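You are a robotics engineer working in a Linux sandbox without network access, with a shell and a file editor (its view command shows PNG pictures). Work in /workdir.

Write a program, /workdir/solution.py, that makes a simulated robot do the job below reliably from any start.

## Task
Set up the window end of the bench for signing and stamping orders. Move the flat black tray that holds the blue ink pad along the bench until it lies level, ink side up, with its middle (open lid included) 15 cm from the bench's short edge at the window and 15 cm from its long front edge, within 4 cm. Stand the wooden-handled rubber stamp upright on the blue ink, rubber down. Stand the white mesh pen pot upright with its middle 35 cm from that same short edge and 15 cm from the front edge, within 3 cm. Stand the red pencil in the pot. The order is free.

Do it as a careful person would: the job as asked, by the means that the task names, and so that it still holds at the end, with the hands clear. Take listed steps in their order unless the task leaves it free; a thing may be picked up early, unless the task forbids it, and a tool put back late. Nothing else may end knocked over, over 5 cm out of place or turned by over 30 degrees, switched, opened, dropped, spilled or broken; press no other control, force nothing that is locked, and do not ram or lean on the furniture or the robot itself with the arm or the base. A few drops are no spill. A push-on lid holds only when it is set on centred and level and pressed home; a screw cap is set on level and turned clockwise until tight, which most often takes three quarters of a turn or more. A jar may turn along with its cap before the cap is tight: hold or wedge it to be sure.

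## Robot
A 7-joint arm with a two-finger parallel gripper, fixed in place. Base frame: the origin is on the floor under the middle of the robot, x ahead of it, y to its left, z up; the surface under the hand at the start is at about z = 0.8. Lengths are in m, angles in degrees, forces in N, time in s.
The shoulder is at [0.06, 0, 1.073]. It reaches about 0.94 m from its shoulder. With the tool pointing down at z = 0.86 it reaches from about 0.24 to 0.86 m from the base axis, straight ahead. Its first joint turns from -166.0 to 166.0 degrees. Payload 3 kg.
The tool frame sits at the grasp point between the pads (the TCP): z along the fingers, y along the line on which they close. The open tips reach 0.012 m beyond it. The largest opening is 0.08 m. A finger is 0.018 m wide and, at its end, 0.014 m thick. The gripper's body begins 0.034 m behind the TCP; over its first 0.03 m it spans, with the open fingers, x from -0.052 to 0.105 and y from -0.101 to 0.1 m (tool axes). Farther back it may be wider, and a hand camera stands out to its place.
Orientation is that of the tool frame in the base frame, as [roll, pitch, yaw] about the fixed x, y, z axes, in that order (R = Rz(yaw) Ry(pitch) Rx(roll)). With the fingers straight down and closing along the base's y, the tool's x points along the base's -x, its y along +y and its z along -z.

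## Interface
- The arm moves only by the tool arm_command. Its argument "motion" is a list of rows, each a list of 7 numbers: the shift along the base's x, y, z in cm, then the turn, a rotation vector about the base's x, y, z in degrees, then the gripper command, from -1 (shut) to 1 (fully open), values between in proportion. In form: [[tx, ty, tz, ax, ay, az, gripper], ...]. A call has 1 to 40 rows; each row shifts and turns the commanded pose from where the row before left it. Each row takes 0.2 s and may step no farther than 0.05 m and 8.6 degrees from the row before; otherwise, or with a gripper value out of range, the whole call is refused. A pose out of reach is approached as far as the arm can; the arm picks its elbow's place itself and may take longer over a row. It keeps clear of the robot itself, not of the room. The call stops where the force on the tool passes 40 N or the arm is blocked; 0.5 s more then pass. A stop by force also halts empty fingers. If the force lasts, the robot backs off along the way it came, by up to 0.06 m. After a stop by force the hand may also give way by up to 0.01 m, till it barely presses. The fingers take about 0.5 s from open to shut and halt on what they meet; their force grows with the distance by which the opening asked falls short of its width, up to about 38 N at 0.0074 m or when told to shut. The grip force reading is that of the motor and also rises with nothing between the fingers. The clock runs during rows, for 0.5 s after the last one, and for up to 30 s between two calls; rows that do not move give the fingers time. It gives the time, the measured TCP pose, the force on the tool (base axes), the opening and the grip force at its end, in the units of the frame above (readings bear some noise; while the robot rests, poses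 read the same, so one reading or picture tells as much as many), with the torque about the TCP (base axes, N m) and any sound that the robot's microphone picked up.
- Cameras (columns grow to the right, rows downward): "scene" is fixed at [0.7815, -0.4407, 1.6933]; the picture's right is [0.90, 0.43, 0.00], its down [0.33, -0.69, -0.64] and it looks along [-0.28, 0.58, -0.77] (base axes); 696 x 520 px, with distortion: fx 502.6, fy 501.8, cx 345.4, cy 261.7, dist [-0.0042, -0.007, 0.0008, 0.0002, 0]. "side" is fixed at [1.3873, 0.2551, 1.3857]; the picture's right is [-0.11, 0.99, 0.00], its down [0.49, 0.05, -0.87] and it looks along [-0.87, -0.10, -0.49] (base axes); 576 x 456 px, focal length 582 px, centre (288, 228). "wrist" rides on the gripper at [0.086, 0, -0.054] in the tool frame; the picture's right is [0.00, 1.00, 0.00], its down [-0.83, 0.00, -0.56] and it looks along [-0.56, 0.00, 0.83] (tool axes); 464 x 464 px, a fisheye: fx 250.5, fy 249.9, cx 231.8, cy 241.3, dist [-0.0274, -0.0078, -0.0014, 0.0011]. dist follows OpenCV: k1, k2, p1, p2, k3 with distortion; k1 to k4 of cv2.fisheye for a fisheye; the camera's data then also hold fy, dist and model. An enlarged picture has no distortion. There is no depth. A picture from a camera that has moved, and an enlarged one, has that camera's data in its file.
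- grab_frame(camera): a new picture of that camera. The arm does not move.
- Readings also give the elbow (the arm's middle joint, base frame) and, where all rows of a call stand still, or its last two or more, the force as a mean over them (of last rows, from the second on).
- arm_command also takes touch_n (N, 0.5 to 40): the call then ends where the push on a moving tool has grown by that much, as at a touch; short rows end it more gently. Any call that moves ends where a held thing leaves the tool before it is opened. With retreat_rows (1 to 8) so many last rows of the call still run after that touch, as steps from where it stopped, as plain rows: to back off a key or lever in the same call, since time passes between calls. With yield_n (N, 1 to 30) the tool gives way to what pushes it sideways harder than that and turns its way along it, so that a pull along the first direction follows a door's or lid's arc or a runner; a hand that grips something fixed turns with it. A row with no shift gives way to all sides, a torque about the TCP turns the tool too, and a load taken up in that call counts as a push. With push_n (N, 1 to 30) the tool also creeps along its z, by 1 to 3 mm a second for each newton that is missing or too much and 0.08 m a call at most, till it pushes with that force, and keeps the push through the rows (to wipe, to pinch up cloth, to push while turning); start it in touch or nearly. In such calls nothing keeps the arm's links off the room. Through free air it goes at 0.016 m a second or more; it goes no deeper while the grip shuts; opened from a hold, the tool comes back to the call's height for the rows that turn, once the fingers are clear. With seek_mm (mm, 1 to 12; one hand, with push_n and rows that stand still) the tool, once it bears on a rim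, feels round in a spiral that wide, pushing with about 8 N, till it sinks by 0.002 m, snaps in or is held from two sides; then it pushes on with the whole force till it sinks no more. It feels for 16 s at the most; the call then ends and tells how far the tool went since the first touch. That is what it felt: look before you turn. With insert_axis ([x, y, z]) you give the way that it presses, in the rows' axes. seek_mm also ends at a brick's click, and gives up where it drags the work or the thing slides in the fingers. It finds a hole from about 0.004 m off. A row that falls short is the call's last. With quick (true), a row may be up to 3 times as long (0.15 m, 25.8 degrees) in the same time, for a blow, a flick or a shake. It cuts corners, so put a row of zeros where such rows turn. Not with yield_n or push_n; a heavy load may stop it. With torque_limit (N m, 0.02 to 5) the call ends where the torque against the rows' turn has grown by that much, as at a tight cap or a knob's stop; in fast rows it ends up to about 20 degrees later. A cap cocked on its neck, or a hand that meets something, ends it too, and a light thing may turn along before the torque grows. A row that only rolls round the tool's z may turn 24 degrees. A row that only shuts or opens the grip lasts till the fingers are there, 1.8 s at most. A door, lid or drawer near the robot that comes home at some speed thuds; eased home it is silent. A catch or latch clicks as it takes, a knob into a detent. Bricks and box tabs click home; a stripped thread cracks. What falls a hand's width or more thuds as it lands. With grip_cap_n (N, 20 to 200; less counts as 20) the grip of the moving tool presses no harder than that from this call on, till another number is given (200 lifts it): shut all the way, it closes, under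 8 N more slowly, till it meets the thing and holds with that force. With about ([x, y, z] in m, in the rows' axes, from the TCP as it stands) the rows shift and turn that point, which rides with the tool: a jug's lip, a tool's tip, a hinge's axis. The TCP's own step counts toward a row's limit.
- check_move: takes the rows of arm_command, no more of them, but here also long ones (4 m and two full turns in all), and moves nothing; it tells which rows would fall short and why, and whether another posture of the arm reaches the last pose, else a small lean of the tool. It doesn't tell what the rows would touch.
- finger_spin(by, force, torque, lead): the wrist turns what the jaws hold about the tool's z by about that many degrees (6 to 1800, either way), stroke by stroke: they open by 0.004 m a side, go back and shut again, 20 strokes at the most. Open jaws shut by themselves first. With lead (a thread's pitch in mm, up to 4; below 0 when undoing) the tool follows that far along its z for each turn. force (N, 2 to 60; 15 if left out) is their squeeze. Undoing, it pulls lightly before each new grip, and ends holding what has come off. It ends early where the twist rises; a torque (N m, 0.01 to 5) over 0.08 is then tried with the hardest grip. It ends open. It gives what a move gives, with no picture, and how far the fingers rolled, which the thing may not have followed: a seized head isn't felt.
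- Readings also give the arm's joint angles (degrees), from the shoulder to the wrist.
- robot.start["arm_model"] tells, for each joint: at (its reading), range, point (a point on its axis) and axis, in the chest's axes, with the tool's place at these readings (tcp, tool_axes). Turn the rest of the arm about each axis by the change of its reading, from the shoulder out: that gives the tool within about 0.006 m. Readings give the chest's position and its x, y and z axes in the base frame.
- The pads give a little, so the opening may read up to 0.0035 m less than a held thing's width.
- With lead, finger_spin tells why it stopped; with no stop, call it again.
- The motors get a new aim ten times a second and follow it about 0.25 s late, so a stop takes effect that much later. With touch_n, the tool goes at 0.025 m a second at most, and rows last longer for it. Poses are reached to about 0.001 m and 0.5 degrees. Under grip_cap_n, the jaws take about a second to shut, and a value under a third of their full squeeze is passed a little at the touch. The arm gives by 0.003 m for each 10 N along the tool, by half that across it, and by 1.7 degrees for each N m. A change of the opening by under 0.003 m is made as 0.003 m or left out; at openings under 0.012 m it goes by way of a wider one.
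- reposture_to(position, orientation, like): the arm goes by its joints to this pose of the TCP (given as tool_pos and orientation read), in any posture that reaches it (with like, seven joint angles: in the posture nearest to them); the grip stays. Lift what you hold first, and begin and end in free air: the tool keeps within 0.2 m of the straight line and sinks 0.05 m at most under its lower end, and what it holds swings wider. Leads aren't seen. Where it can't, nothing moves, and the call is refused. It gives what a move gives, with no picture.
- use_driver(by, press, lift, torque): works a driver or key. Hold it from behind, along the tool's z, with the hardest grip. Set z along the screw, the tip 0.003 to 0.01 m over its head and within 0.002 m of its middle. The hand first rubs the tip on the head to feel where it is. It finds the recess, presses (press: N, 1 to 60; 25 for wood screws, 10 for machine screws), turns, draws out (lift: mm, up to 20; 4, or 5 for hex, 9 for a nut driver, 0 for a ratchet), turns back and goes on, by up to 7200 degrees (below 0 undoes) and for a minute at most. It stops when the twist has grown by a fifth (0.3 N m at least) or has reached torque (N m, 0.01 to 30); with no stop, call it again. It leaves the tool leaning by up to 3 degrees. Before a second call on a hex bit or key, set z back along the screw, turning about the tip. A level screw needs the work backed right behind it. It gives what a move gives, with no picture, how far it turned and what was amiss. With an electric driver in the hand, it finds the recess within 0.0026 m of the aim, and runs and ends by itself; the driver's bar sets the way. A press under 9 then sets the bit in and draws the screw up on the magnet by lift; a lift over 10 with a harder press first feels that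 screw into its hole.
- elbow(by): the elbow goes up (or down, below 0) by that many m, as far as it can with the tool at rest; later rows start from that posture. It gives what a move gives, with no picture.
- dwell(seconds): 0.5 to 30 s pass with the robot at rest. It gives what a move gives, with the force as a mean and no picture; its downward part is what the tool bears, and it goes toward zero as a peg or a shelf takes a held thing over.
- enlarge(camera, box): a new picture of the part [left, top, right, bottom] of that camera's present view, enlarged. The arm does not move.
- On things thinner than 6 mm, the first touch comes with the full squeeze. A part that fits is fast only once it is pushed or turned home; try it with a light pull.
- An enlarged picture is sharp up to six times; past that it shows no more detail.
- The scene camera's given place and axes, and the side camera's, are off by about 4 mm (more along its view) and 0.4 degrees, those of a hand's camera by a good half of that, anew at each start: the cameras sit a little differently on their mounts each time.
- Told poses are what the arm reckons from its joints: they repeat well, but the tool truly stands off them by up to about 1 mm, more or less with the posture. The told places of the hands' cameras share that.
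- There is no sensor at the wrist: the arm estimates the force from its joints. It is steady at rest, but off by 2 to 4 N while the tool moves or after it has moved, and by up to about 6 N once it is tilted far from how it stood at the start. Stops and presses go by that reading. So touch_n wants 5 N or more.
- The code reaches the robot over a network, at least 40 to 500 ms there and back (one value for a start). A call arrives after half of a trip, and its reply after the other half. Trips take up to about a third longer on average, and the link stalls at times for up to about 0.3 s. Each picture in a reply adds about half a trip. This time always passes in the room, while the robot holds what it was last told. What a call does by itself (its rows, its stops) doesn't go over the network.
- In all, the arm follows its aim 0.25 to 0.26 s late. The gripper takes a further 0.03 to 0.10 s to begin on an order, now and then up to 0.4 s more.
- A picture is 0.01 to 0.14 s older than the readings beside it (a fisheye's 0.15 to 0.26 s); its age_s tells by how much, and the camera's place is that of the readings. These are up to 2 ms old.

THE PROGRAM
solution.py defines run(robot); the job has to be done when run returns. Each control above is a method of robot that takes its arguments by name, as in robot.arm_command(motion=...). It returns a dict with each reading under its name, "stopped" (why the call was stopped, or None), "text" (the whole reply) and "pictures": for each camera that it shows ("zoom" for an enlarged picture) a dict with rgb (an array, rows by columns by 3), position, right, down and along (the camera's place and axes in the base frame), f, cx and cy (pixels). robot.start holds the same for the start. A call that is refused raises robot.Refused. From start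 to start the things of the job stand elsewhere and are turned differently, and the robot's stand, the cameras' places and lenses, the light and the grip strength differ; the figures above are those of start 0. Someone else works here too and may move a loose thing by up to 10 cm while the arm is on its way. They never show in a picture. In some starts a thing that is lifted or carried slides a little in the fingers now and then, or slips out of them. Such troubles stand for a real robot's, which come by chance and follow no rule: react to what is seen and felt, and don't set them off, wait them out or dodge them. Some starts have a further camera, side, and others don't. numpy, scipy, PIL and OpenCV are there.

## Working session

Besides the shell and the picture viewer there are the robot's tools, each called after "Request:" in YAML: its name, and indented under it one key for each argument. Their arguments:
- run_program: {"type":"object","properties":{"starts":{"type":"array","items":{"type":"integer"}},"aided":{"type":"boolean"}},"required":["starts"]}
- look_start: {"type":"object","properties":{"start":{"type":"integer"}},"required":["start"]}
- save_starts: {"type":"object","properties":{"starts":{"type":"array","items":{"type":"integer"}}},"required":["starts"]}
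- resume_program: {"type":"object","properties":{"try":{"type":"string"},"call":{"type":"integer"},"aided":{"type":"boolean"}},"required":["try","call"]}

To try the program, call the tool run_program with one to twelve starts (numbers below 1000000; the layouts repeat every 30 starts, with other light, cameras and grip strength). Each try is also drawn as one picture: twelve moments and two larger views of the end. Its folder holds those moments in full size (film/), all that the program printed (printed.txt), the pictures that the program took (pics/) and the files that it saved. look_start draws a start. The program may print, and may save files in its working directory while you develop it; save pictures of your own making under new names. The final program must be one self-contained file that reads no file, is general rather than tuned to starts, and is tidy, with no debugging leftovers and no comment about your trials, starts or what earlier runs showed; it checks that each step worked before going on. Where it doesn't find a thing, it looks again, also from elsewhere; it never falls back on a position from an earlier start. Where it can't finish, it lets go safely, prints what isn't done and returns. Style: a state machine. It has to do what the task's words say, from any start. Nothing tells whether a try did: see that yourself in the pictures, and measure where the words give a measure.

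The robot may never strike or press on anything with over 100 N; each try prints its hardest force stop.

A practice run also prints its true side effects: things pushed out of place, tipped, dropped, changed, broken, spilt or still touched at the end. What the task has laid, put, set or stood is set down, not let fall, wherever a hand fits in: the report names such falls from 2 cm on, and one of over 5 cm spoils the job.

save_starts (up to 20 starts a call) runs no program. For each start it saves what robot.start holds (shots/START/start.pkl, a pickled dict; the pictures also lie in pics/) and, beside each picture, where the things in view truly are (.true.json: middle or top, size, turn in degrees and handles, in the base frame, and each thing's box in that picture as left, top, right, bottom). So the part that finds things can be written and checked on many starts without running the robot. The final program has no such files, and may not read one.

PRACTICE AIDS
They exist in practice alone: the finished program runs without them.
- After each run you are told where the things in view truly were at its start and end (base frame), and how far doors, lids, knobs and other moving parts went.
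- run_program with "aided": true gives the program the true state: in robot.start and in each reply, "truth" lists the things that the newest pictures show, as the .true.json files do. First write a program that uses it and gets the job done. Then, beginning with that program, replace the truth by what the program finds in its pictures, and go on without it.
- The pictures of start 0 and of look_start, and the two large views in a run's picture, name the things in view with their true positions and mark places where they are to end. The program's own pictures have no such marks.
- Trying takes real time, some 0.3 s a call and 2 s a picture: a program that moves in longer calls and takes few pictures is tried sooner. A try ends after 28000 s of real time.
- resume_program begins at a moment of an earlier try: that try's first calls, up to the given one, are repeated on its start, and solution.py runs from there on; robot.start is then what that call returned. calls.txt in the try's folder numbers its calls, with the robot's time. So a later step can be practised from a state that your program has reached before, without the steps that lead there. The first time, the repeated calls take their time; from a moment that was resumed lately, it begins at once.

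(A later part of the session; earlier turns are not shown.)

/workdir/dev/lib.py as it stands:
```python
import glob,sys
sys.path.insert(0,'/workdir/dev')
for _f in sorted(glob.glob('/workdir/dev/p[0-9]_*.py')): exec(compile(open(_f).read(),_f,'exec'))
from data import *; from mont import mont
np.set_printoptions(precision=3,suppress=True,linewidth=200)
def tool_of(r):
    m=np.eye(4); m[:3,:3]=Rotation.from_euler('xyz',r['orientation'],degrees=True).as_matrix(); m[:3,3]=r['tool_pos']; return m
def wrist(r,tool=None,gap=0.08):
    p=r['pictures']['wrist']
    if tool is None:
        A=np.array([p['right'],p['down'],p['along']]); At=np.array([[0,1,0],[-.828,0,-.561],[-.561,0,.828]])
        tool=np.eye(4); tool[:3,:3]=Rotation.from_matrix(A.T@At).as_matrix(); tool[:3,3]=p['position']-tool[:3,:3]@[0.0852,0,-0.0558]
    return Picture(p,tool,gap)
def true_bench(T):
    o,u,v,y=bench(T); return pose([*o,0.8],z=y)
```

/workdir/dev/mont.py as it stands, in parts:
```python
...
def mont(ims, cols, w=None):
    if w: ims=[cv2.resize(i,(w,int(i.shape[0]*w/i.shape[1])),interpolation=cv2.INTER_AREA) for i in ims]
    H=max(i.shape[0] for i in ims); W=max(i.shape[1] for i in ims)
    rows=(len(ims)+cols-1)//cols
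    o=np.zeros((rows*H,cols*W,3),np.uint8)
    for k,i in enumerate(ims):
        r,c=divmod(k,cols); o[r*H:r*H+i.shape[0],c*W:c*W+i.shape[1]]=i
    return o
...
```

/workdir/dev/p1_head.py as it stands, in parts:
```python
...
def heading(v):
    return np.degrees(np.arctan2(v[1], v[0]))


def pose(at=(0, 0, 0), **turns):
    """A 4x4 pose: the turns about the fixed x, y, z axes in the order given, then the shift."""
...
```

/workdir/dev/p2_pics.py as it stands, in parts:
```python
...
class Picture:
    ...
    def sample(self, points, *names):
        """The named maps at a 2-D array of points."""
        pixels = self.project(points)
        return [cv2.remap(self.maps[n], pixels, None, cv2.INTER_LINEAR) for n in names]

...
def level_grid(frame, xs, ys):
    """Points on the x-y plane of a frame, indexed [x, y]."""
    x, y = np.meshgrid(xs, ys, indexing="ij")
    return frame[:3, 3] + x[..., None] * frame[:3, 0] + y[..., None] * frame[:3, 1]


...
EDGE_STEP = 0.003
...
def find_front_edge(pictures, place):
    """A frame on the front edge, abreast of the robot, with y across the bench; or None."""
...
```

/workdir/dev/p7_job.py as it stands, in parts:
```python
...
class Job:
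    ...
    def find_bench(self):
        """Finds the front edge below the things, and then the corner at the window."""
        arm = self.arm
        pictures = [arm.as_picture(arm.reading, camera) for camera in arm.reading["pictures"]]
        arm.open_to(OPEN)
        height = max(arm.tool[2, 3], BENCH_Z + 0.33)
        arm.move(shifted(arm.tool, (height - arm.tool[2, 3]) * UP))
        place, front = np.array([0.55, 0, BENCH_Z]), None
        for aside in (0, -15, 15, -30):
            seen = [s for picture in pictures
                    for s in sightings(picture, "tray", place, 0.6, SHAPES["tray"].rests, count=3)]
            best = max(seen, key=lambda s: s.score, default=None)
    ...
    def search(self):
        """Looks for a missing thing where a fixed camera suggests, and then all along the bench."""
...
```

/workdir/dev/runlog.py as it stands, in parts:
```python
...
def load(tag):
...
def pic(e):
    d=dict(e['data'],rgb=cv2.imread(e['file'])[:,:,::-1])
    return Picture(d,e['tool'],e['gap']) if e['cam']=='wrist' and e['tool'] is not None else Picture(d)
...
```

Request:
run_program:
  starts: [0,1,2,3,4,5]
  aided: true

```text
start 0: the program ran to its end; ended at 1296 s after 808 calls; force stops 0; side effects: none; picture: runs/010_start0/film.png
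truly, at the start (base frame, m): ink pad middle [0.475, 0.217, 0.808], turned 157.0 degrees; bench left end top [0.29, 0.488, 0.8], turned -45.0 degrees; rubber stamp middle [0.362, 0.327, 0.839], turned 142.0 degrees; ink pad top [0.49, 0.25, 0.814], turned 157.0 degrees; pen pot middle [0.653, 0.19, 0.849], turned -35.0 degrees; pencil middle [0.787, -0.062, 0.804], turned 171.0 degrees; measuring jug middle [0.403, 0.757, 0.872], turned 155.0 degrees
truly, at the end (base frame, m): ink pad middle [0.497, 0.181, 0.808], turned 159.0 degrees; bench left end top [0.29, 0.488, 0.8], turned -45.0 degrees; rubber stamp middle [0.349, 0.331, 0.839], turned 142.0 degrees; ink pad top [0.51, 0.214, 0.814], turned 159.0 degrees; pen pot middle [0.665, 0.156, 0.849], turned -30.0 degrees; pencil middle [0.652, 0.165, 0.876], turned 140.0 degrees; measuring jug middle [0.403, 0.757, 0.872], turned 155.0 degrees; wooden clapper middle [0.552, 0.721, 0.822], turned 48.0 degrees
truly, parts that move: water mist bottle trigger turns from 0 (shut) to 20 (open) degrees: -0 at the start, -0 to -0 on the way, -0 at the end
 j=[-3, 36, -2, 73, 1, 71, -1]
   plan pencil cost 0.98 room 21 to [0.7, 0.2, 0.08] tilt 22/44 n 22 cpu 0.2
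666 approach pencil t=1038 j=[-3, 36, -2, 73, 1, 71, -1]
674 grasp pencil t=1053 j=[-17, 31, 11, 117, -29, 12, -153]
   feel left 5.2 z 0.8150 f [-2.7, -1.6, 4.2]
   held 0.87 moved 14 gap 0.0059 fit err [11, 1, -10] nominal err [5, 0, 1]
   held 0.86 moved 26 gap 0.0053 fit err [4, 0, -15] nominal err [4, -3, 0]
   held 0.76 moved 51 gap 0.0053 fit err [-18, 18, -39] nominal err [3, -2, -3]
   held 0.81 moved 52 gap 0.0053 fit err [-10, 12, -37] nominal err [3, -1, -3]
690 place pencil t=1078 j=[-10, 24, 24, 93, 25, 92, -130]
   feel left 0.8 z 0.9966 f [2.6, 1.6, -0.6]
   feel left 14.8 z 0.9298 f [1.3, 0.6, -0.9]
694 review pencil t=1093 j=[-10, 46, 19, 64, 18, 103, -133]
   pot at [0.728, 0.201, 0.0] tilt 0 err [0, -2, 0]
   pencil at [0.715, 0.199, 0.078] tilt 57 err [3, -3, 2]
703 check pencil t=1110 j=[6, 13, 11, 108, -3, 60, -67]
     705 reposture_to None [56.3, -4.2, 4.3, 125.3, 0.6, 58.8, 15.5]
710 search pencil t=1122 j=[50, -7, 8, 129, 1, 59, 92]
   pencil at [0.711, 0.198, 0.076] tilt 55 err [-1, -1, 0]
718 check pencil t=1135 j=[34, 11, -21, 96, 4, 74, -3]
724 search pencil t=1146 j=[49, -7, 8, 129, 1, 59, 92]
   pencil at [0.712, 0.197, 0.076] tilt 54 err [0, -2, 0]
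732 check pencil t=1159 j=[33, 11, -20, 96, 4, 74, -3]
738 search pencil t=1171 j=[48, -7, 10, 129, 2, 59, 91]
   pencil at [0.708, 0.197, 0.079] tilt 58 err [-3, 1, 3]
746 check pencil t=1184 j=[34, 11, -20, 97, 4, 73, -3]
752 search pencil t=1196 j=[48, -7, 9, 129, 2, 59, 92]
   pencil at [0.707, 0.197, 0.08] tilt 59 err [-4, 2, 4]
760 check pencil t=1209 j=[32, 11, -19, 96, 4, 74, -2]
766 search pencil t=1221 j=[47, -7, 10, 128, 2, 59, 91]
   pencil at [0.71, 0.197, 0.076] tilt 55 err [-1, -1, 0]
774 check pencil t=1234 j=[32, 11, -18, 97, 4, 73, -2]
780 search pencil t=1245 j=[46, -7, 11, 129, 2, 58, 92]
   pencil at [0.711, 0.198, 0.076] tilt 54 err [-1, -1, 0]
788 check pencil t=1258 j=[32, 11, -17, 97, 3, 73, -2]
794 search pencil t=1270 j=[46, -7, 11, 129, 2, 59, 92]
   pencil at [0.716, 0.195, 0.078] tilt 56 err [1, -6, 2]
802 check pencil t=1283 j=[32, 11, -17, 97, 3, 73, -2]
808 finish None t=1295 j=[46, -8, 11, 129, 2, 58, 91]
Not done: the ink tray is not at its place; the stamp is not standing on the ink; the pen pot is not standing at its place; the pencil is not standing in the pot.
END t 1295.3 tries {'stamp': 10, 'tray': 9, 'pot': 9, 'pencil': 9} cpu 167

start 1: the program ran to its end; ended at 647 s after 463 calls; force stops 0; side effects: none; picture: runs/010_start1/film.png
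truly, at the start (base frame, m): ink pad middle [0.521, 0.267, 0.808], turned 23.0 degrees; bench left end top [0.29, 0.559, 0.8], turned -45.0 degrees; rubber stamp middle [0.37, 0.357, 0.839], turned -13.0 degrees; ink pad top [0.535, 0.233, 0.814], turned 23.0 degrees; pen pot middle [0.597, 0.095, 0.849], turned -77.0 degrees; pencil middle [0.727, -0.056, 0.804], turned 150.0 degrees
truly, at the end (base frame, m): ink pad middle [0.521, 0.267, 0.808], turned 23.0 degrees; bench left end top [0.29, 0.559, 0.8], turned -45.0 degrees; rubber stamp middle [0.529, 0.233, 0.853], turned 23.0 degrees; ink pad top [0.535, 0.233, 0.814], turned 23.0 degrees; pen pot middle [0.362, 0.454, 0.849], turned -75.0 degrees; pencil middle [0.733, 0.017, 0.804], turned 147.0 degrees; measuring jug middle [0.403, 0.827, 0.872], turned 155.0 degrees; wooden clapper middle [0.551, 0.792, 0.822], turned 48.0 degrees
truly, parts that move: water mist bottle trigger turns from 0 (shut) to 20 (open) degrees: -0 at the start, -0 to -0 on the way, -0 at the end
9] nominal err [-4, 2, 0]
374 place pencil t=512 j=[8, 53, -15, 70, 19, 69, 20]
   feel left 25.4 z 0.8145 f [-1.1, -0.2, 0.0]
377 review pencil t=518 j=[5, 53, -15, 59, 17, 80, 22]
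   pencil at [0.922, 0.099, 0.004] tilt 0 err [-2, 1, 0]
380 inspect pencil t=520 j=[5, 53, -15, 59, 17, 80, 22]
384 make_plan pencil t=524 j=[13, 24, -14, 93, 6, 63, -4]
   plan pencil cost 0.49 room 48 to [0.92, 0.1, 0.0] tilt 12/12 n 2 cpu 7.7
384 approach pencil t=524 j=[13, 24, -14, 93, 6, 63, -4]
392 grasp pencil t=540 j=[7, 54, -15, 66, 19, 73, 21]
   feel left 4.1 z 0.8132 f [-1.5, 0.3, -0.2]
grasp (pencil): the fingers did not get hold of it
396 recover pencil t=546 j=[7, 57, -14, 68, 19, 68, 20]
399 inspect pencil t=550 j=[4, 54, -14, 57, 17, 82, 22]
   pencil at [0.987, 0.059, 0.004] tilt 0 err [-3, 0, 0]
403 make_plan pencil t=554 j=[13, 24, -13, 93, 6, 63, -4]
   plan pencil cost 0.68 room 30 to [0.92, 0.1, 0.0] tilt 12/12 n 5 cpu 7.0
403 approach pencil t=554 j=[13, 24, -13, 93, 6, 63, -4]
411 grasp pencil t=572 j=[-1, 28, -1, 116, -12, 26, -138]
   feel left 4.3 z 0.8132 f [-0.8, 0.0, 0.5]
   held 0.77 moved 28 gap 0.0056 fit err [4, -4, -26] nominal err [0, 0, 0]
   held 0.78 moved 29 gap 0.0056 fit err [1, -2, -25] nominal err [0, 1, 0]
421 place pencil t=584 j=[6, 29, -1, 118, -16, 24, -128]
   feel left 25.0 z 0.8141 f [0.1, 0.6, 1.0]
424 review pencil t=590 j=[5, 18, 2, 122, -15, 32, -129]
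   pencil at [0.93, 0.101, 0.004] tilt 0 err [8, -6, 0]
427 inspect pencil t=592 j=[5, 18, 2, 122, -15, 32, -129]
   pencil at [0.916, 0.096, 0.004] tilt 0 err [-5, 0, 0]
432 make_plan pencil t=600 j=[13, 26, -14, 92, 7, 63, -4]
   plan pencil cost 0.50 room 48 to [0.92, 0.1, 0.0] tilt 12/12 n 2 cpu 8.1
432 approach pencil t=600 j=[13, 26, -14, 92, 7, 63, -4]
440 grasp pencil t=616 j=[6, 52, -14, 69, 18, 71, 22]
   feel left 4.4 z 0.8132 f [-1.8, 0.3, 0.6]
   held 0.76 moved 59 gap 0.0054 fit err [-2, 3, -37] nominal err [-2, 1, 1]
   held 0.74 moved 44 gap 0.0054 fit err [-5, 4, -25] nominal err [-3, 1, 1]
450 place pencil t=627 j=[6, 53, -13, 72, 18, 68, 22]
   feel left 25.2 z 0.8143 f [-2.1, 0.4, 1.1]
453 review pencil t=633 j=[4, 52, -13, 60, 16, 80, 24]
   pencil at [0.918, 0.101, 0.004] tilt 0 err [-4, 2, 0]
456 check pencil t=635 j=[4, 52, -13, 60, 16, 80, 24]
463 finish None t=647 j=[47, 2, 14, 118, 0, 60, 96]
Not done: the ink tray is not at its place; the pencil is not standing in the pot.
END t 646.9 tries {'stamp': 1, 'tray': 9, 'pot': 1, 'pencil': 9} cpu 115

start 2: the program ran to its end; ended at 251 s after 164 calls; force stops 0; side effects: none; picture: runs/010_start2/film.png
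truly, at the start (base frame, m): ink pad middle [0.521, 0.376, 0.808], turned -51.0 degrees; bench left end top [0.325, 0.594, 0.8], turned -45.0 degrees; rubber stamp middle [0.363, 0.412, 0.839], turned -119.0 degrees; ink pad top [0.493, 0.353, 0.814], turned -51.0 degrees; pen pot middle [0.589, 0.195, 0.849], turned 156.0 degrees; pencil middle [0.911, 0.077, 0.804], turned -121.0 degrees
truly, at the end (base frame, m): ink pad middle [0.261, 0.633, 0.808], turned 105.0 degrees; bench left end top [0.325, 0.594, 0.8], turned -45.0 degrees; rubber stamp middle [0.295, 0.643, 0.853], turned -75.0 degrees; ink pad top [0.296, 0.642, 0.814], turned 105.0 degrees; pen pot middle [0.398, 0.498, 0.849], turned 159.0 degrees; pencil middle [0.408, 0.484, 0.876], turned -40.0 degrees; measuring jug middle [0.438, 0.863, 0.872], turned 155.0 degrees; wooden clapper middle [0.587, 0.828, 0.822], turned 48.0 degrees
truly, parts that move: water mist bottle trigger turns from 0 (shut) to 20 (open) degrees: -0 at the start, -0 to -0 on the way, -0 at the end
.2]
   held 0.46 moved 10 gap 0.0302 fit err [-3, 4, -6] nominal err [0, -1, 1]
   held 0.60 moved 31 gap 0.0302 fit err [-14, -3, -11] nominal err [1, 0, 0]
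83 place stamp t=119 j=[66, 36, 5, 94, -3, 50, -123]
   feel left 25.2 z 0.8702 f [-0.8, -0.6, 1.9]
86 review stamp t=126 j=[64, 29, 7, 92, -4, 60, -123]
   stamp at [0.166, 0.183, 0.014] tilt 0 err [0, 3, 0]
89 inspect pot t=128 j=[64, 29, 7, 91, -4, 60, -123]
     92 reposture_to None [24.1, 6.0, -4.5, 118.8, 0.8, 55.0, -1.0]
94 make_plan pot t=138 j=[24, 6, -5, 119, 1, 55, -1]
   plan pot cost 0.18 room 30 to [0.35, 0.15, 0.0] tilt 0/0 n 16 cpu 1.0
94 approach pot t=138 j=[24, 6, -5, 119, 1, 55, -1]
101 grasp pot t=147 j=[17, 14, 0, 122, 0, 44, -14]
   feel left 1.0 z 0.8837 f [-0.1, -0.6, -0.8]
   held 0.49 moved 12 gap 0.0042 fit err [2, -1, -10] nominal err [-1, 2, 0]
   held 0.47 moved 6 gap 0.0042 fit err [2, -2, -4] nominal err [0, 1, 0]
   held 0.45 moved 12 gap 0.0042 fit err [3, 0, -10] nominal err [-1, 2, 0]
113 place pot t=165 j=[42, 19, 10, 119, -5, 42, 24]
   feel left 24.7 z 0.8837 f [-1.2, -0.1, 1.1]
116 review pot t=171 j=[41, 11, 11, 116, -2, 52, 23]
   pot at [0.355, 0.148, 0.0] tilt 0 err [1, -4, 0]
119 inspect pencil t=174 j=[41, 11, 11, 116, -2, 52, 23]
123 make_plan pencil t=180 j=[10, 36, -6, 74, 4, 70, -2]
   plan pencil cost 1.20 room 13 to [0.37, 0.15, 0.08] tilt 22/44 n 31 cpu 3.2
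123 approach pencil t=180 j=[10, 36, -6, 74, 4, 70, -2]
131 grasp pencil t=193 j=[-9, 61, 11, 59, 13, 51, -71]
   feel left 4.3 z 0.8142 f [-2.3, -1.0, 1.7]
   held -0.00 moved 0 gap 0.0060 fit err [0, -2, 1] nominal err [0, -2, 1]
   held 0.31 moved 57 gap 0.0060 fit err [2, -13, -38] nominal err [1, -2, 0]
   held 0.30 moved 52 gap 0.0060 fit err [12, -13, -34] nominal err [2, 0, 1]
   held 0.05 moved 33 gap 0.0060 fit err [0, 2, 11] nominal err [1, 1, 2]
   held 0.17 moved 63 gap 0.0060 fit err [30, -22, -8] nominal err [0, 1, 1]
150 place pencil t=220 j=[35, 15, 27, 107, -51, 78, -58]
   feel left 1.2 z 0.9966 f [-0.5, 1.1, 0.8]
   feel left 22.9 z 0.9368 f [-2.1, 1.1, -0.4]
154 review pencil t=234 j=[46, 25, 30, 99, -51, 87, -48]
   pot at [0.344, 0.152, 0.0] tilt 0 err [2, 0, 0]
   pencil at [0.361, 0.149, 0.076] tilt 55 err [2, 1, 0]
157 check pencil t=236 j=[46, 25, 30, 99, -51, 87, -48]
     158 reposture_to None [69.9, 21.9, 1.7, 100.1, -41.6, 80.6, -52.7]
164 finish None t=250 j=[67, 12, -7, 105, 1, 63, 93]
Done.
END t 250.2 tries {'tray': 1, 'stamp': 1, 'pot': 1, 'pencil': 1} cpu 23

start 3: the program ran to its end; ended at 711 s after 452 calls; force stops 0; side effects: none; picture: runs/010_start3/film.png
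truly, at the start (base frame, m): ink pad middle [0.503, 0.188, 0.808], turned -139.0 degrees; bench left end top [0.325, 0.523, 0.8], turned -45.0 degrees; rubber stamp middle [0.462, 0.33, 0.839], turned 57.0 degrees; ink pad top [0.479, 0.215, 0.814], turned -139.0 degrees; pen pot middle [0.754, -0.028, 0.849], turned 141.0 degrees; pencil middle [0.901, -0.052, 0.804], turned 125.0 degrees
truly, at the end (base frame, m): ink pad middle [0.503, 0.188, 0.808], turned -139.0 degrees; bench left end top [0.325, 0.523, 0.8], turned -45.0 degrees; rubber stamp middle [0.478, 0.217, 0.853], turned 41.0 degrees; ink pad top [0.479, 0.215, 0.814], turned -139.0 degrees; pen pot middle [0.393, 0.424, 0.849], turned 140.0 degrees; pencil middle [0.759, -0.019, 0.804], turned 124.0 degrees; measuring jug middle [0.438, 0.792, 0.872], turned 155.0 degrees; wooden clapper middle [0.587, 0.757, 0.822], turned 48.0 degrees
truly, parts that move: water mist bottle trigger turns from 0 (shut) to 20 (open) degrees: -0 at the start, -0 to -0 on the way, -0 at the end
8, 12, 78, 42]
364 make_plan pencil t=560 j=[-2, 29, 0, 85, 0, 66, 0]
   plan pencil cost 0.48 room 48 to [0.92, 0.1, 0.0] tilt 12/12 n 2 cpu 7.2
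364 approach pencil t=560 j=[-2, 29, 0, 85, 0, 66, 0]
372 grasp pencil t=579 j=[-7, 33, 12, 106, -28, 38, -101]
   feel left 4.4 z 0.8134 f [-0.3, -0.7, 2.0]
   held 0.78 moved 115 gap 0.0054 fit err [4, -9, -67] nominal err [1, -1, 1]
   held 0.74 moved 60 gap 0.0054 fit err [-1, -3, -40] nominal err [0, -1, 1]
382 place pencil t=592 j=[-7, 36, 11, 104, -29, 37, -100]
   feel left 25.9 z 0.8150 f [0.6, 0.8, 2.3]
385 review pencil t=599 j=[-8, 26, 15, 107, -25, 43, -102]
   pencil at [0.921, 0.096, 0.004] tilt 0 err [-1, -4, 0]
388 inspect pencil t=602 j=[-8, 26, 15, 107, -25, 44, -102]
392 make_plan pencil t=609 j=[-2, 29, 1, 85, 0, 66, 0]
   plan pencil cost 0.49 room 48 to [0.92, 0.1, 0.0] tilt 12/12 n 2 cpu 7.7
392 approach pencil t=609 j=[-2, 29, 1, 85, 0, 66, 0]
400 grasp pencil t=626 j=[-5, 54, -4, 65, 13, 70, 43]
   feel left 4.7 z 0.8138 f [1.2, 0.0, 2.4]
   held 0.75 moved 28 gap 0.0054 fit err [-1, 3, -24] nominal err [0, -2, 1]
   held 0.74 moved 53 gap 0.0054 fit err [14, -21, -20] nominal err [-1, -3, 2]
410 place pencil t=640 j=[-4, 54, -4, 68, 13, 66, 42]
   feel left 26.5 z 0.8156 f [0.5, 0.5, 0.4]
413 review pencil t=646 j=[-6, 53, -4, 58, 12, 78, 43]
   pencil at [0.94, 0.098, 0.004] tilt 0 err [12, -18, 0]
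416 inspect pencil t=649 j=[-6, 53, -4, 57, 12, 78, 43]
   pencil at [0.917, 0.102, 0.004] tilt 0 err [-1, 1, 0]
420 make_plan pencil t=655 j=[-3, 32, 0, 81, 0, 67, 0]
   plan pencil cost 0.48 room 48 to [0.92, 0.1, 0.0] tilt 12/12 n 2 cpu 7.3
420 approach pencil t=655 j=[-3, 32, 0, 81, 0, 67, 0]
428 grasp pencil t=674 j=[-7, 33, 12, 106, -28, 38, -100]
   feel left 4.7 z 0.8137 f [-1.4, 1.7, 2.1]
   held 0.77 moved 42 gap 0.0053 fit err [-4, 1, -22] nominal err [-1, 0, 1]
   held 0.73 moved 35 gap 0.0053 fit err [4, -10, -24] nominal err [-1, 0, 1]
438 place pencil t=687 j=[-7, 37, 12, 104, -29, 37, -99]
   feel left 25.4 z 0.8145 f [0.6, 1.1, 1.6]
441 review pencil t=694 j=[-8, 27, 15, 107, -25, 44, -101]
   pencil at [0.923, 0.096, 0.004] tilt 0 err [-1, -4, 0]
444 check pencil t=696 j=[-8, 27, 15, 107, -25, 44, -101]
     447 reposture_to None [56.0, 3.6, 3.6, 115.9, -0.1, 60.6, 15.1]
452 finish None t=710 j=[54, 1, 3, 119, 0, 60, 92]
Not done: the ink tray is not at its place; the pencil is not standing in the pot.
END t 710.5 tries {'stamp': 1, 'tray': 9, 'pot': 1, 'pencil': 9} cpu 96

start 4: the program ran to its end; ended at 20 s after 18 calls; force stops 0; side effects: none; picture: runs/010_start4/film.png
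truly, at the start (base frame, m): ink pad middle [0.62, -0.248, 0.808], turned 165.0 degrees; bench left end top [0.6, 0.14, 0.8], turned -90.0 degrees; rubber stamp middle [0.805, 0.014, 0.839], turned -73.0 degrees; ink pad top [0.629, -0.213, 0.814], turned 165.0 degrees; pen pot middle [0.5, -0.564, 0.849], turned -27.0 degrees; pencil middle [0.54, -0.451, 0.804], turned -158.0 degrees
truly, at the end (base frame, m): ink pad middle [0.62, -0.248, 0.808], turned 165.0 degrees; bench left end top [0.6, 0.14, 0.8], turned -90.0 degrees; rubber stamp middle [0.805, 0.014, 0.839], turned -73.0 degrees; ink pad top [0.629, -0.213, 0.814], turned 165.0 degrees; pen pot middle [0.5, -0.564, 0.849], turned -27.0 degrees; pencil middle [0.54, -0.451, 0.804], turned -158.0 degrees; measuring jug middle [0.87, 0.25, 0.872], turned 110.0 degrees; wooden clapper middle [0.95, 0.12, 0.822], turned 3.0 degrees
0 find_bench None t=0 j=[12, -22, -40, 123, -14, 74, -22]
     3 reposture_to None [-33.6, -15.9, -0.4, 123.9, 0.1, 72.0, -34.1]
   edge 0.199 n5
   edge 0.019 n2
   edge 0.007 n2
   edge 0.021 n3
   edge 0.007 n3
find_bench (None): the bench's corner was not found
18 finish None t=20 j=[-18, 2, 18, 111, -1, 66, 1]
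Not done: the ink tray is not at its place; the stamp is not standing on the ink; the pen pot is not standing at its place; the pencil is not standing in the pot.
END t 19.9 tries {None: 1} cpu 2

start 5: the program ran to its end; ended at 480 s after 338 calls; force stops 0; side effects: none; picture: runs/010_start5/film.png
truly, at the start (base frame, m): ink pad middle [0.594, 0.205, 0.808], turned 135.0 degrees; bench left end top [0.361, 0.488, 0.8], turned -45.0 degrees; rubber stamp middle [0.457, 0.489, 0.839], turned -71.0 degrees; ink pad top [0.62, 0.231, 0.814], turned 135.0 degrees; pen pot middle [0.674, 0.101, 0.849], turned 40.0 degrees; pencil middle [0.74, 0.008, 0.804], turned -154.0 degrees
truly, at the end (base frame, m): ink pad middle [0.289, 0.528, 0.808], turned -150.0 degrees; bench left end top [0.361, 0.488, 0.8], turned -45.0 degrees; rubber stamp middle [0.274, 0.563, 0.853], turned -152.0 degrees; ink pad top [0.271, 0.56, 0.814], turned -150.0 degrees; pen pot middle [0.431, 0.385, 0.849], turned 39.0 degrees; pencil middle [0.417, 0.392, 0.874], turned -23.0 degrees; measuring jug middle [0.474, 0.757, 0.872], turned 155.0 degrees; wooden clapper middle [0.622, 0.721, 0.822], turned 48.0 degrees
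truly, parts that move: water mist bottle trigger turns from 0 (shut) to 20 (open) degrees: -0 at the start, -0 to -0 on the way, -0 at the end
8] nominal err [0, 2, 0]
   held 0.77 moved 30 gap 0.0066 fit err [1, 1, -27] nominal err [-2, 1, 0]
   held 0.75 moved 31 gap 0.0066 fit err [-10, 5, -20] nominal err [-1, 1, 3]
   held 0.77 moved 64 gap 0.0066 fit err [-32, 13, -21] nominal err [1, 0, 3]
205 place pencil t=280 j=[-15, 18, 58, 114, 32, 84, -127]
   feel left 0.7 z 0.9963 f [0.0, 0.0, -0.4]
   feel left 27.8 z 0.9412 f [-0.6, 0.4, -0.8]
209 review pencil t=293 j=[-11, 37, 47, 95, 17, 90, -127]
     213 reposture_to None [24.7, 28.0, 2.6, 93.7, 36.1, 98.5, -140.6]
   pencil at [0.337, 0.143, 0.076] tilt 54 err [-2, -2, 2]
216 check pencil t=305 j=[34, -1, 14, 126, 0, 55, 4]
   stamp at [0.108, 0.164, 0.014] tilt 0 err [-4, 4, 0]
222 search pencil t=313 j=[35, -1, 17, 122, 0, 59, 87]
   pencil at [0.339, 0.141, 0.075] tilt 53 err [-1, -5, 1]
233 check pencil t=327 j=[36, 4, 21, 110, -1, 66, 12]
239 search pencil t=336 j=[33, -1, 19, 121, 0, 60, 86]
   pencil at [0.336, 0.142, 0.077] tilt 55 err [-2, -2, 3]
247 check pencil t=345 j=[30, -8, 17, 120, 3, 68, -2]
253 inspect stamp t=355 j=[31, -1, 21, 121, 0, 59, 87]
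     255 reposture_to None [68.0, 12.5, 2.1, 110.0, -0.7, 57.8, 0.8]
   stamp at [0.116, 0.163, 0.014] tilt 0 err [1, -2, 0]
257 search pencil t=363 j=[68, 13, 2, 110, -1, 58, 1]
   pencil at [0.334, 0.142, 0.076] tilt 54 err [-4, -1, 2]
271 check pencil t=378 j=[43, 4, -13, 109, 1, 67, -14]
   stamp at [0.11, 0.164, 0.014] tilt 0 err [-4, 3, 0]
277 search pencil t=387 j=[51, -1, 0, 122, 0, 59, 86]
   pencil at [0.334, 0.141, 0.075] tilt 54 err [-5, -1, 1]
291 check pencil t=406 j=[36, 5, -5, 108, 0, 67, -14]
297 inspect stamp t=416 j=[44, -1, 7, 122, 0, 59, 87]
   stamp at [0.116, 0.163, 0.014] tilt 0 err [1, -2, 0]
300 check stamp t=422 j=[57, 13, 13, 110, -4, 57, 2]
   stamp at [0.108, 0.163, 0.014] tilt 0 err [-5, 4, 0]
306 inspect stamp t=432 j=[46, -1, 6, 122, 0, 59, 87]
   stamp at [0.116, 0.163, 0.014] tilt 0 err [1, -2, 0]
309 search pencil t=439 j=[54, 13, 16, 110, -4, 58, 3]
   pencil at [0.333, 0.141, 0.075] tilt 54 err [-5, -1, 1]
323 check pencil t=455 j=[31, 5, 0, 108, 0, 67, -14]
   stamp at [0.108, 0.164, 0.014] tilt 0 err [-4, 4, 0]
329 inspect stamp t=464 j=[40, -1, 11, 121, 0, 60, 87]
   stamp at [0.116, 0.163, 0.014] tilt 0 err [1, -2, 0]
332 check stamp t=471 j=[52, 13, 18, 110, -5, 58, 3]
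338 finish None t=479 j=[41, -1, 11, 121, 0, 60, 86]
Not done: the pencil is not standing in the pot.
END t 479.4 tries {'tray': 1, 'stamp': 3, 'pot': 1, 'pencil': 9} cpu 46
```

```bash
cd /workdir; head -70 runs/010_start0/printed.txt | cut -c1-150; echo ------; sed -n 8,60p runs/010_start1/printed.txt | cut -c1-150
```

```text
0 find_bench None t=0 j=[71, -9, 0, 122, 0, 66, 71]
     4 reposture_to None [25.1, -14.9, 0.3, 126.1, 0.0, 68.8, -0.1]
   edge 0.170 n5
   edge 0.055 n2
   edge 0.011 n2
     17 reposture_to None [58.8, -5.7, 9.2, 120.8, 1.1, 64.8, 22.6]
   edge 0.093 n3
   edge 0.201 n3
   tray at [0.55, 0.107, 0.0] tilt 0 err [-1, -2, 0]
   stamp at [0.393, 0.105, 0.0] tilt 0 err [0, -2, 0]
   pot at [0.697, 0.217, 0.0] tilt 0 err [3, -2, 0]
   pencil at [0.972, 0.135, 0.004] tilt 0 err [4, -3, 0]
19 survey None t=26 j=[59, -6, 9, 121, 1, 65, 23]
31 inspect tray t=48 j=[4, 19, -9, 92, 3, 70, -15]
34 make_plan tray t=53 j=[21, -10, 6, 138, 2, 52, -1]
   plan stamp cost 0.29 room 17 to [0.54, 0.14, 0.01] tilt 0/0 n 8 cpu 3.1
34 approach stamp t=53 j=[21, -10, 6, 138, 2, 52, -1]
42 grasp stamp t=66 j=[31, -1, 16, 148, 0, 33, -5]
   feel left 0.1 z 0.8559 f [1.0, 0.3, 4.2]
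   held 0.62 moved 29 gap 0.0311 fit err [10, 11, -11] nominal err [0, 0, 0]
carry (stamp): row 2 steps farther than a row can; nothing moved
49 recover stamp t=75 j=[30, 2, 16, 148, -1, 30, -5]
   feel left 66.6 z 0.8557 f [-0.1, -0.5, 3.5]
54 review stamp t=86 j=[32, -8, 18, 147, 3, 40, -6]
   stamp at [0.382, 0.101, 0.0] tilt 0 err [1, -1, 0]
61 inspect tray t=93 j=[31, -16, 18, 142, 6, 54, 1]
65 make_plan tray t=98 j=[20, -10, 8, 138, 1, 52, -1]
   plan stamp cost 0.30 room 17 to [0.54, 0.14, 0.01] tilt 0/0 n 8 cpu 5.4
65 approach stamp t=98 j=[20, -10, 8, 138, 1, 52, -1]
73 grasp stamp t=113 j=[30, -2, 19, 148, 1, 33, -4]
   feel left 0.8 z 0.8554 f [0.9, -2.0, 2.7]
   held 0.63 moved 28 gap 0.0311 fit err [11, 9, -10] nominal err [0, 0, 0]
carry (stamp): row 2 steps farther than a row can; nothing moved
80 recover stamp t=123 j=[30, 1, 19, 149, 0, 30, -3]
   feel left 67.1 z 0.8557 f [0.9, -0.7, 2.0]
85 review stamp t=133 j=[30, -8, 19, 147, 4, 40, -6]
   stamp at [0.382, 0.101, 0.0] tilt 0 err [1, -1, 0]
88 inspect tray t=136 j=[30, -8, 19, 147, 4, 40, -6]
92 make_plan tray t=141 j=[18, -10, 9, 138, 2, 52, -2]
   plan stamp cost 0.30 room 17 to [0.54, 0.14, 0.01] tilt 0/0 n 8 cpu 5.7
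92 approach stamp t=141 j=[18, -10, 9, 138, 2, 52, -2]
100 grasp stamp t=157 j=[29, -2, 20, 148, 1, 33, -4]
   feel left 0.7 z 0.8556 f [-0.8, -2.0, 1.8]
   held 0.62 moved 29 gap 0.0308 fit err [10, 11, -12] nominal err [0, 0, 0]
carry (stamp): row 2 steps farther than a row can; nothing moved
107 recover stamp t=166 j=[28, 1, 20, 149, -1, 30, -3]
   feel left 67.2 z 0.8558 f [-3.0, -0.1, 4.6]
112 review stamp t=177 j=[29, -8, 20, 147, 4, 41, -7]
   stamp at [0.382, 0.101, 0.0] tilt 0 err [1, 0, 0]
115 inspect tray t=179 j=[29, -8, 20, 147, 4, 41, -7]
119 make_plan tray t=184 j=[17, -10, 10, 138, 2, 52, -2]
   plan stamp cost 0.30 room 17 to [0.54, 0.14, 0.01] tilt 0/0 n 8 cpu 5.4
119 approach stamp t=184 j=[17, -10, 10, 138, 2, 52, -2]
127 grasp stamp t=200 j=[28, -2, 21, 148, 1, 33, -4]
   feel left 0.9 z 0.8564 f [-0.2, -0.4, -1.4]
   held 0.63 moved 28 gap 0.0308 fit err [10, 10, -10] nominal err [0, 1, 0]
carry (stamp): row 2 steps farther than a row can; nothing moved
134 recover stamp t=209 j=[27, 1, 21, 149, -1, 30, -4]
   feel left 67.1 z 0.8565 f [-1.3, -2.3, 3.2]
139 review stamp t=220 j=[28, -8, 21, 148, 5, 40, -7]
   stamp at [0.382, 0.1, 0.0] tilt 0 err [1, 0, 0]
146 inspect tray t=227 j=[27, -17, 21, 142, 8, 54, 0]
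149 make_plan tray t=231 j=[16, -10, 11, 138, 2, 52, -2]
   plan stamp cost 0.30 room 17 to [0.54, 0.14, 0.01] tilt 0/0 n 8 cpu 5.6
149 approach stamp t=231 j=[16, -10, 11, 138, 2, 52, -2]
157 grasp stamp t=247 j=[26, -2, 22, 148, 1, 33, -4]
   feel left 0.6 z 0.8556 f [-0.6, -0.1, 2.2]
   held 0.63 moved 29 gap 0.0311 fit err [10, 9, -11] nominal err [0, 0, -1]
carry (stamp): row 2 steps farther than a row can; nothing moved
164 recover stamp t=256 j=[26, 1, 22, 149, -1, 30, -3]
------
   tray at [0.593, 0.124, 0.0] tilt 0 err [-7, -2, 0]
   pot at [0.767, 0.058, 0.0] tilt 0 err [-6, 0, 0]
   pencil at [0.967, 0.042, 0.004] tilt 0 err [-5, -1, 0]
   stamp at [0.425, 0.083, 0.0] tilt 0 err [-4, -4, 0]
18 survey None t=20 j=[69, 5, 2, 108, -1, 67, 26]
   pencil at [0.965, 0.049, 0.004] tilt 0 err [-1, 5, 0]
30 inspect tray t=36 j=[18, 19, -18, 92, 6, 69, -11]
33 make_plan tray t=40 j=[34, 1, -4, 126, 0, 53, 0]
   plan stamp cost 0.41 room 17 to [0.63, 0.11, 0.01] tilt 0/0 n 10 cpu 5.8
33 approach stamp t=40 j=[34, 1, -4, 126, 0, 53, 0]
41 grasp stamp t=57 j=[49, 3, 0, 143, 0, 34, -73]
   feel left 0.4 z 0.8558 f [-1.5, -0.5, 0.6]
   held 0.47 moved 20 gap 0.0302 fit err [-5, 6, -11] nominal err [1, -3, -1]
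   held 0.55 moved 38 gap 0.0302 fit err [-22, 10, -27] nominal err [2, -1, 0]
50 place stamp t=69 j=[29, 12, -3, 133, 0, 34, -132]
   feel left 24.9 z 0.8699 f [-1.2, 0.2, 1.7]
53 review stamp t=75 j=[28, 3, -1, 130, 0, 47, -132]
   tray at [0.601, 0.131, 0.0] tilt 0 err [3, -3, 0]
   stamp at [0.629, 0.112, 0.014] tilt 0 err [2, -2, 0]
56 inspect tray t=77 j=[28, 3, -1, 130, 0, 47, -132]
   tray at [0.595, 0.126, 0.0] tilt 0 err [-4, -2, 0]
60 make_plan tray t=84 j=[28, 1, 1, 126, 0, 53, 0]
   plan tray cost 0.21 room 20 to [0.15, 0.15, 0.0] tilt 0/0 n 17 cpu 0.1
60 approach tray t=84 j=[28, 1, 1, 126, 0, 53, 0]
approach (tray): it is not under the hand
68 recover tray t=93 j=[31, 10, 3, 141, -1, 29, -77]
70 inspect tray t=96 j=[31, -1, 4, 139, 0, 42, -78]
74 make_plan tray t=101 j=[25, 1, 4, 126, 0, 54, 0]
   plan tray cost 0.21 room 20 to [0.15, 0.15, 0.0] tilt 0/0 n 17 cpu 0.1
74 approach tray t=101 j=[25, 1, 4, 126, 0, 54, 0]
approach (tray): it is not under the hand
82 recover tray t=111 j=[36, 10, -1, 141, 0, 29, -78]
84 inspect tray t=114 j=[35, -1, 0, 139, 0, 42, -78]
88 make_plan tray t=119 j=[29, 0, 0, 126, 0, 53, 0]
   plan tray cost 0.21 room 20 to [0.15, 0.15, 0.0] tilt 0/0 n 17 cpu 0.2
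88 approach tray t=119 j=[29, 0, 0, 126, 0, 53, 0]
approach (tray): it is not under the hand
96 recover tray t=129 j=[32, 10, 2, 141, 0, 29, -78]
98 inspect tray t=132 j=[32, -1, 3, 139, 0, 41, -78]
102 make_plan tray t=137 j=[26, 0, 4, 126, 0, 54, 0]
   plan tray cost 0.22 room 19 to [0.15, 0.15, 0.0] tilt 0/0 n 17 cpu 0.1
102 approach tray t=137 j=[26, 0, 4, 126, 0, 54, 0]
approach (tray): it is not under the hand
110 recover tray t=147 j=[35, 10, 0, 141, 0, 29, -78]
112 inspect tray t=150 j=[35, -1, 0, 139, 0, 42, -78]
116 make_plan tray t=155 j=[29, 0, 1, 126, 0, 54, 0]
   plan tray cost 0.21 room 20 to [0.15, 0.15, 0.0] tilt 0/0 n 17 cpu 0.1
116 approach tray t=155 j=[29, 0, 1, 126, 0, 54, 0]
approach (tray): it is not under the hand
124 recover tray t=164 j=[32, 10, 3, 141, -1, 29, -78]
126 inspect tray t=167 j=[31, -1, 3, 139, 0, 42, -79]
130 make_plan tray t=172 j=[26, 0, 4, 126, 0, 54, 0]
   plan tray cost 0.21 room 20 to [0.15, 0.15, 0.0] tilt 0/0 n 17 cpu 0.2
```

```bash
cd /workdir; for s in 0 1 2 3 5; do echo == $s; grep -E "^[a-z_]+ \(" runs/010_start$s/printed.txt | cut -c1-110 | sort | uniq -c; grep "held" runs/010_start$s/printed.txt | python -c "
import sys,re
for l in sys.stdin:
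    m=re.search(r'nominal err (\[.*\])',l)
    if m and max(map(abs,eval(m.group(1))))>5: print(l.strip())
"; grep -i sound runs/010_start$s/printed.txt; done; cd dev; python runlog.py 010_start4 0 20 4 480
```

```text
== 0
      5 carry (stamp): row 2 steps farther than a row can; nothing moved
== 1
      9 approach (tray): it is not under the hand
      1 grasp (pencil): the fingers did not get hold of it
== 2
== 3
      9 approach (tray): it is not under the hand
== 5
      1 carry (pencil): stopped in row 7: the held thing left the tool; the commanded pose is now the measured one
      1 carry (stamp): stopped in row 6: the held thing left the tool; the commanded pose is now the measured one
8
```

View /workdir/m1.png

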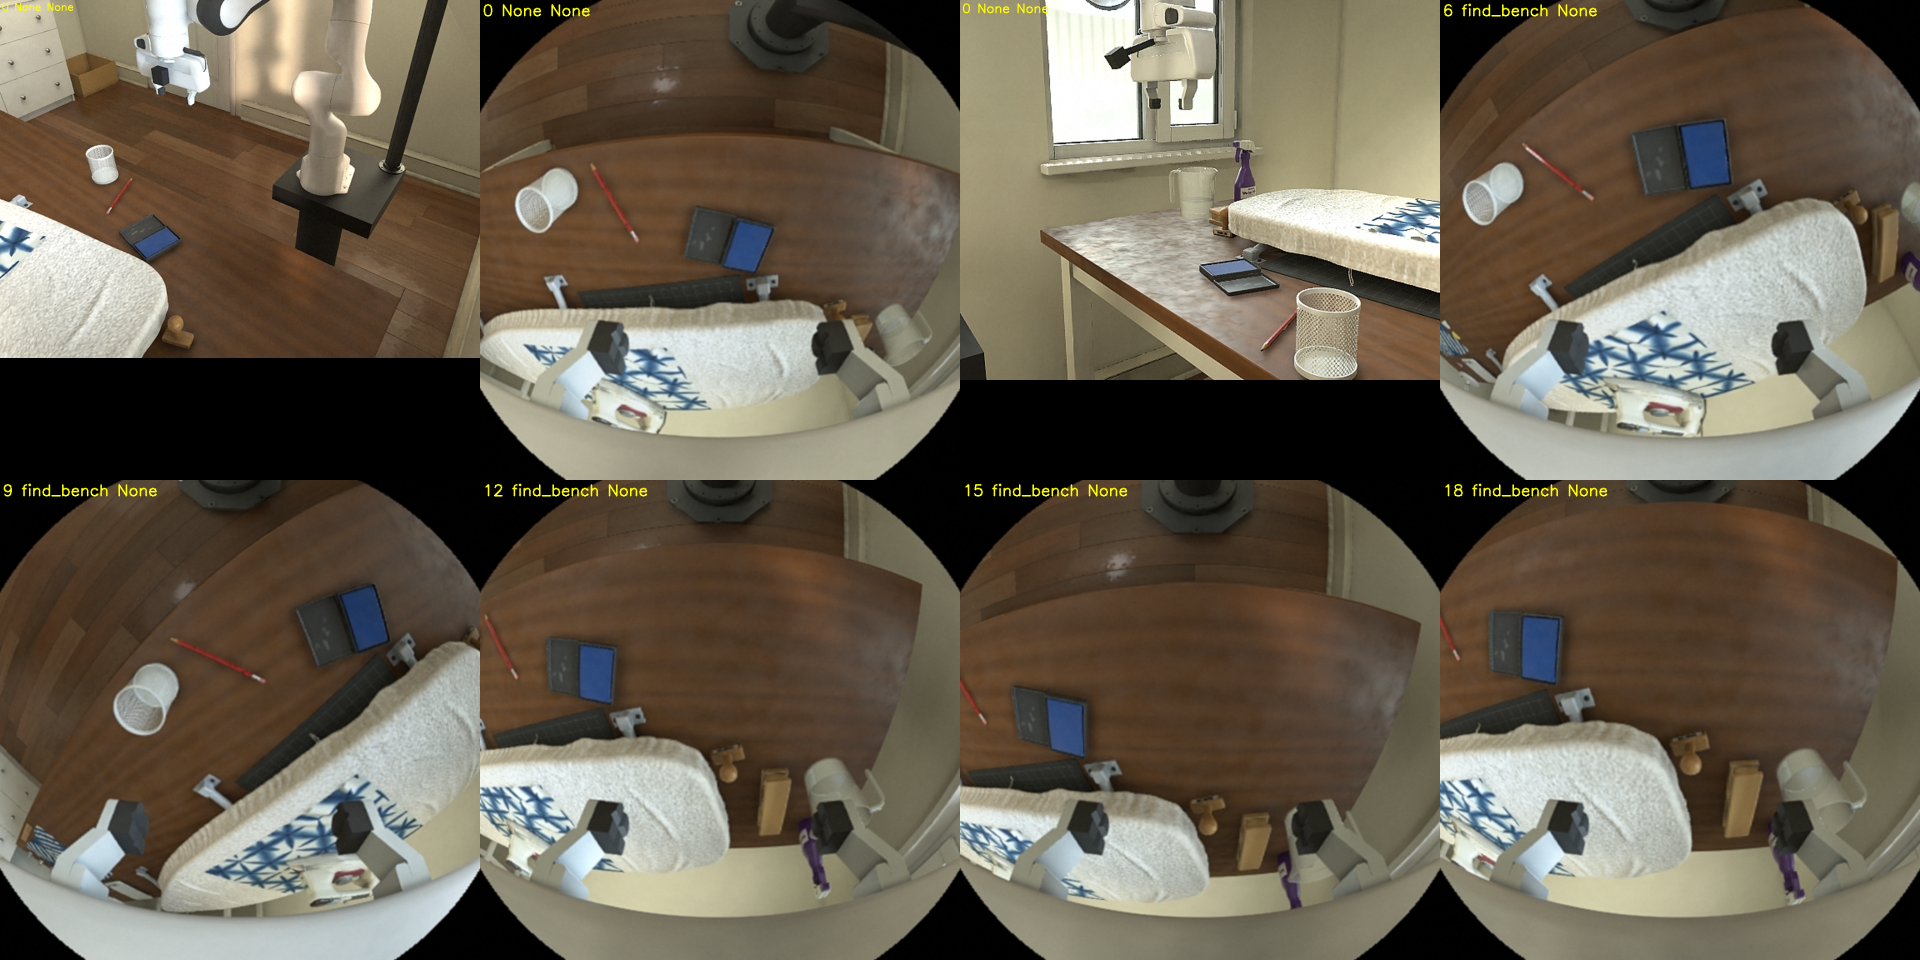

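```bash
cd /workdir/dev; cat > t14.py <<'E'
from runlog import *
D,L=load('010_start4'); P=[pic(e) for e in L]
for i,e in enumerate(L):
    if e['n']==0 and e['cam']=='wrist': P[i]=wrist({'pictures':{'wrist':dict(e['data'],rgb=cv2.imread(e['file'])[:,:,::-1])}})
front=find_front_edge(P[:5],np.array([.62,-.248,.8])); print(front, heading(front[:3,0]))
ims=[]
fr=front@pose(z=90); xs,ys=np.arange(0.015,0.26,EDGE_STEP),np.arange(0.1,0.7,EDGE_STEP); grid=level_grid(fr,xs,ys)
for p in P[5:]:
    log,seen=p.sample(grid,'log','open'); ims.append(np.uint8(np.clip(np.exp(log)*1.3,0,255))[:,:,::-1])
    log = cv2.blur(log, (1, 11))
    step = np.linalg.norm(np.roll(log, 1, 1) - np.roll(log, -1, 1), axis=-1)
    step -= cv2.blur(np.minimum(step, 0.1), (15, 1))
    ims.append(np.uint8(np.clip(step*1000,0,255))[...,None].repeat(3,2))
cv2.imwrite('/workdir/m1.png',mont(ims,2,700))
E
python t14.py
```

```text
[[-0.004  1.     0.     0.428]
 [-1.    -0.004  0.    -0.002]
 [ 0.     0.     1.     0.8  ]
 [ 0.     0.     0.     1.   ]] -90.25
```

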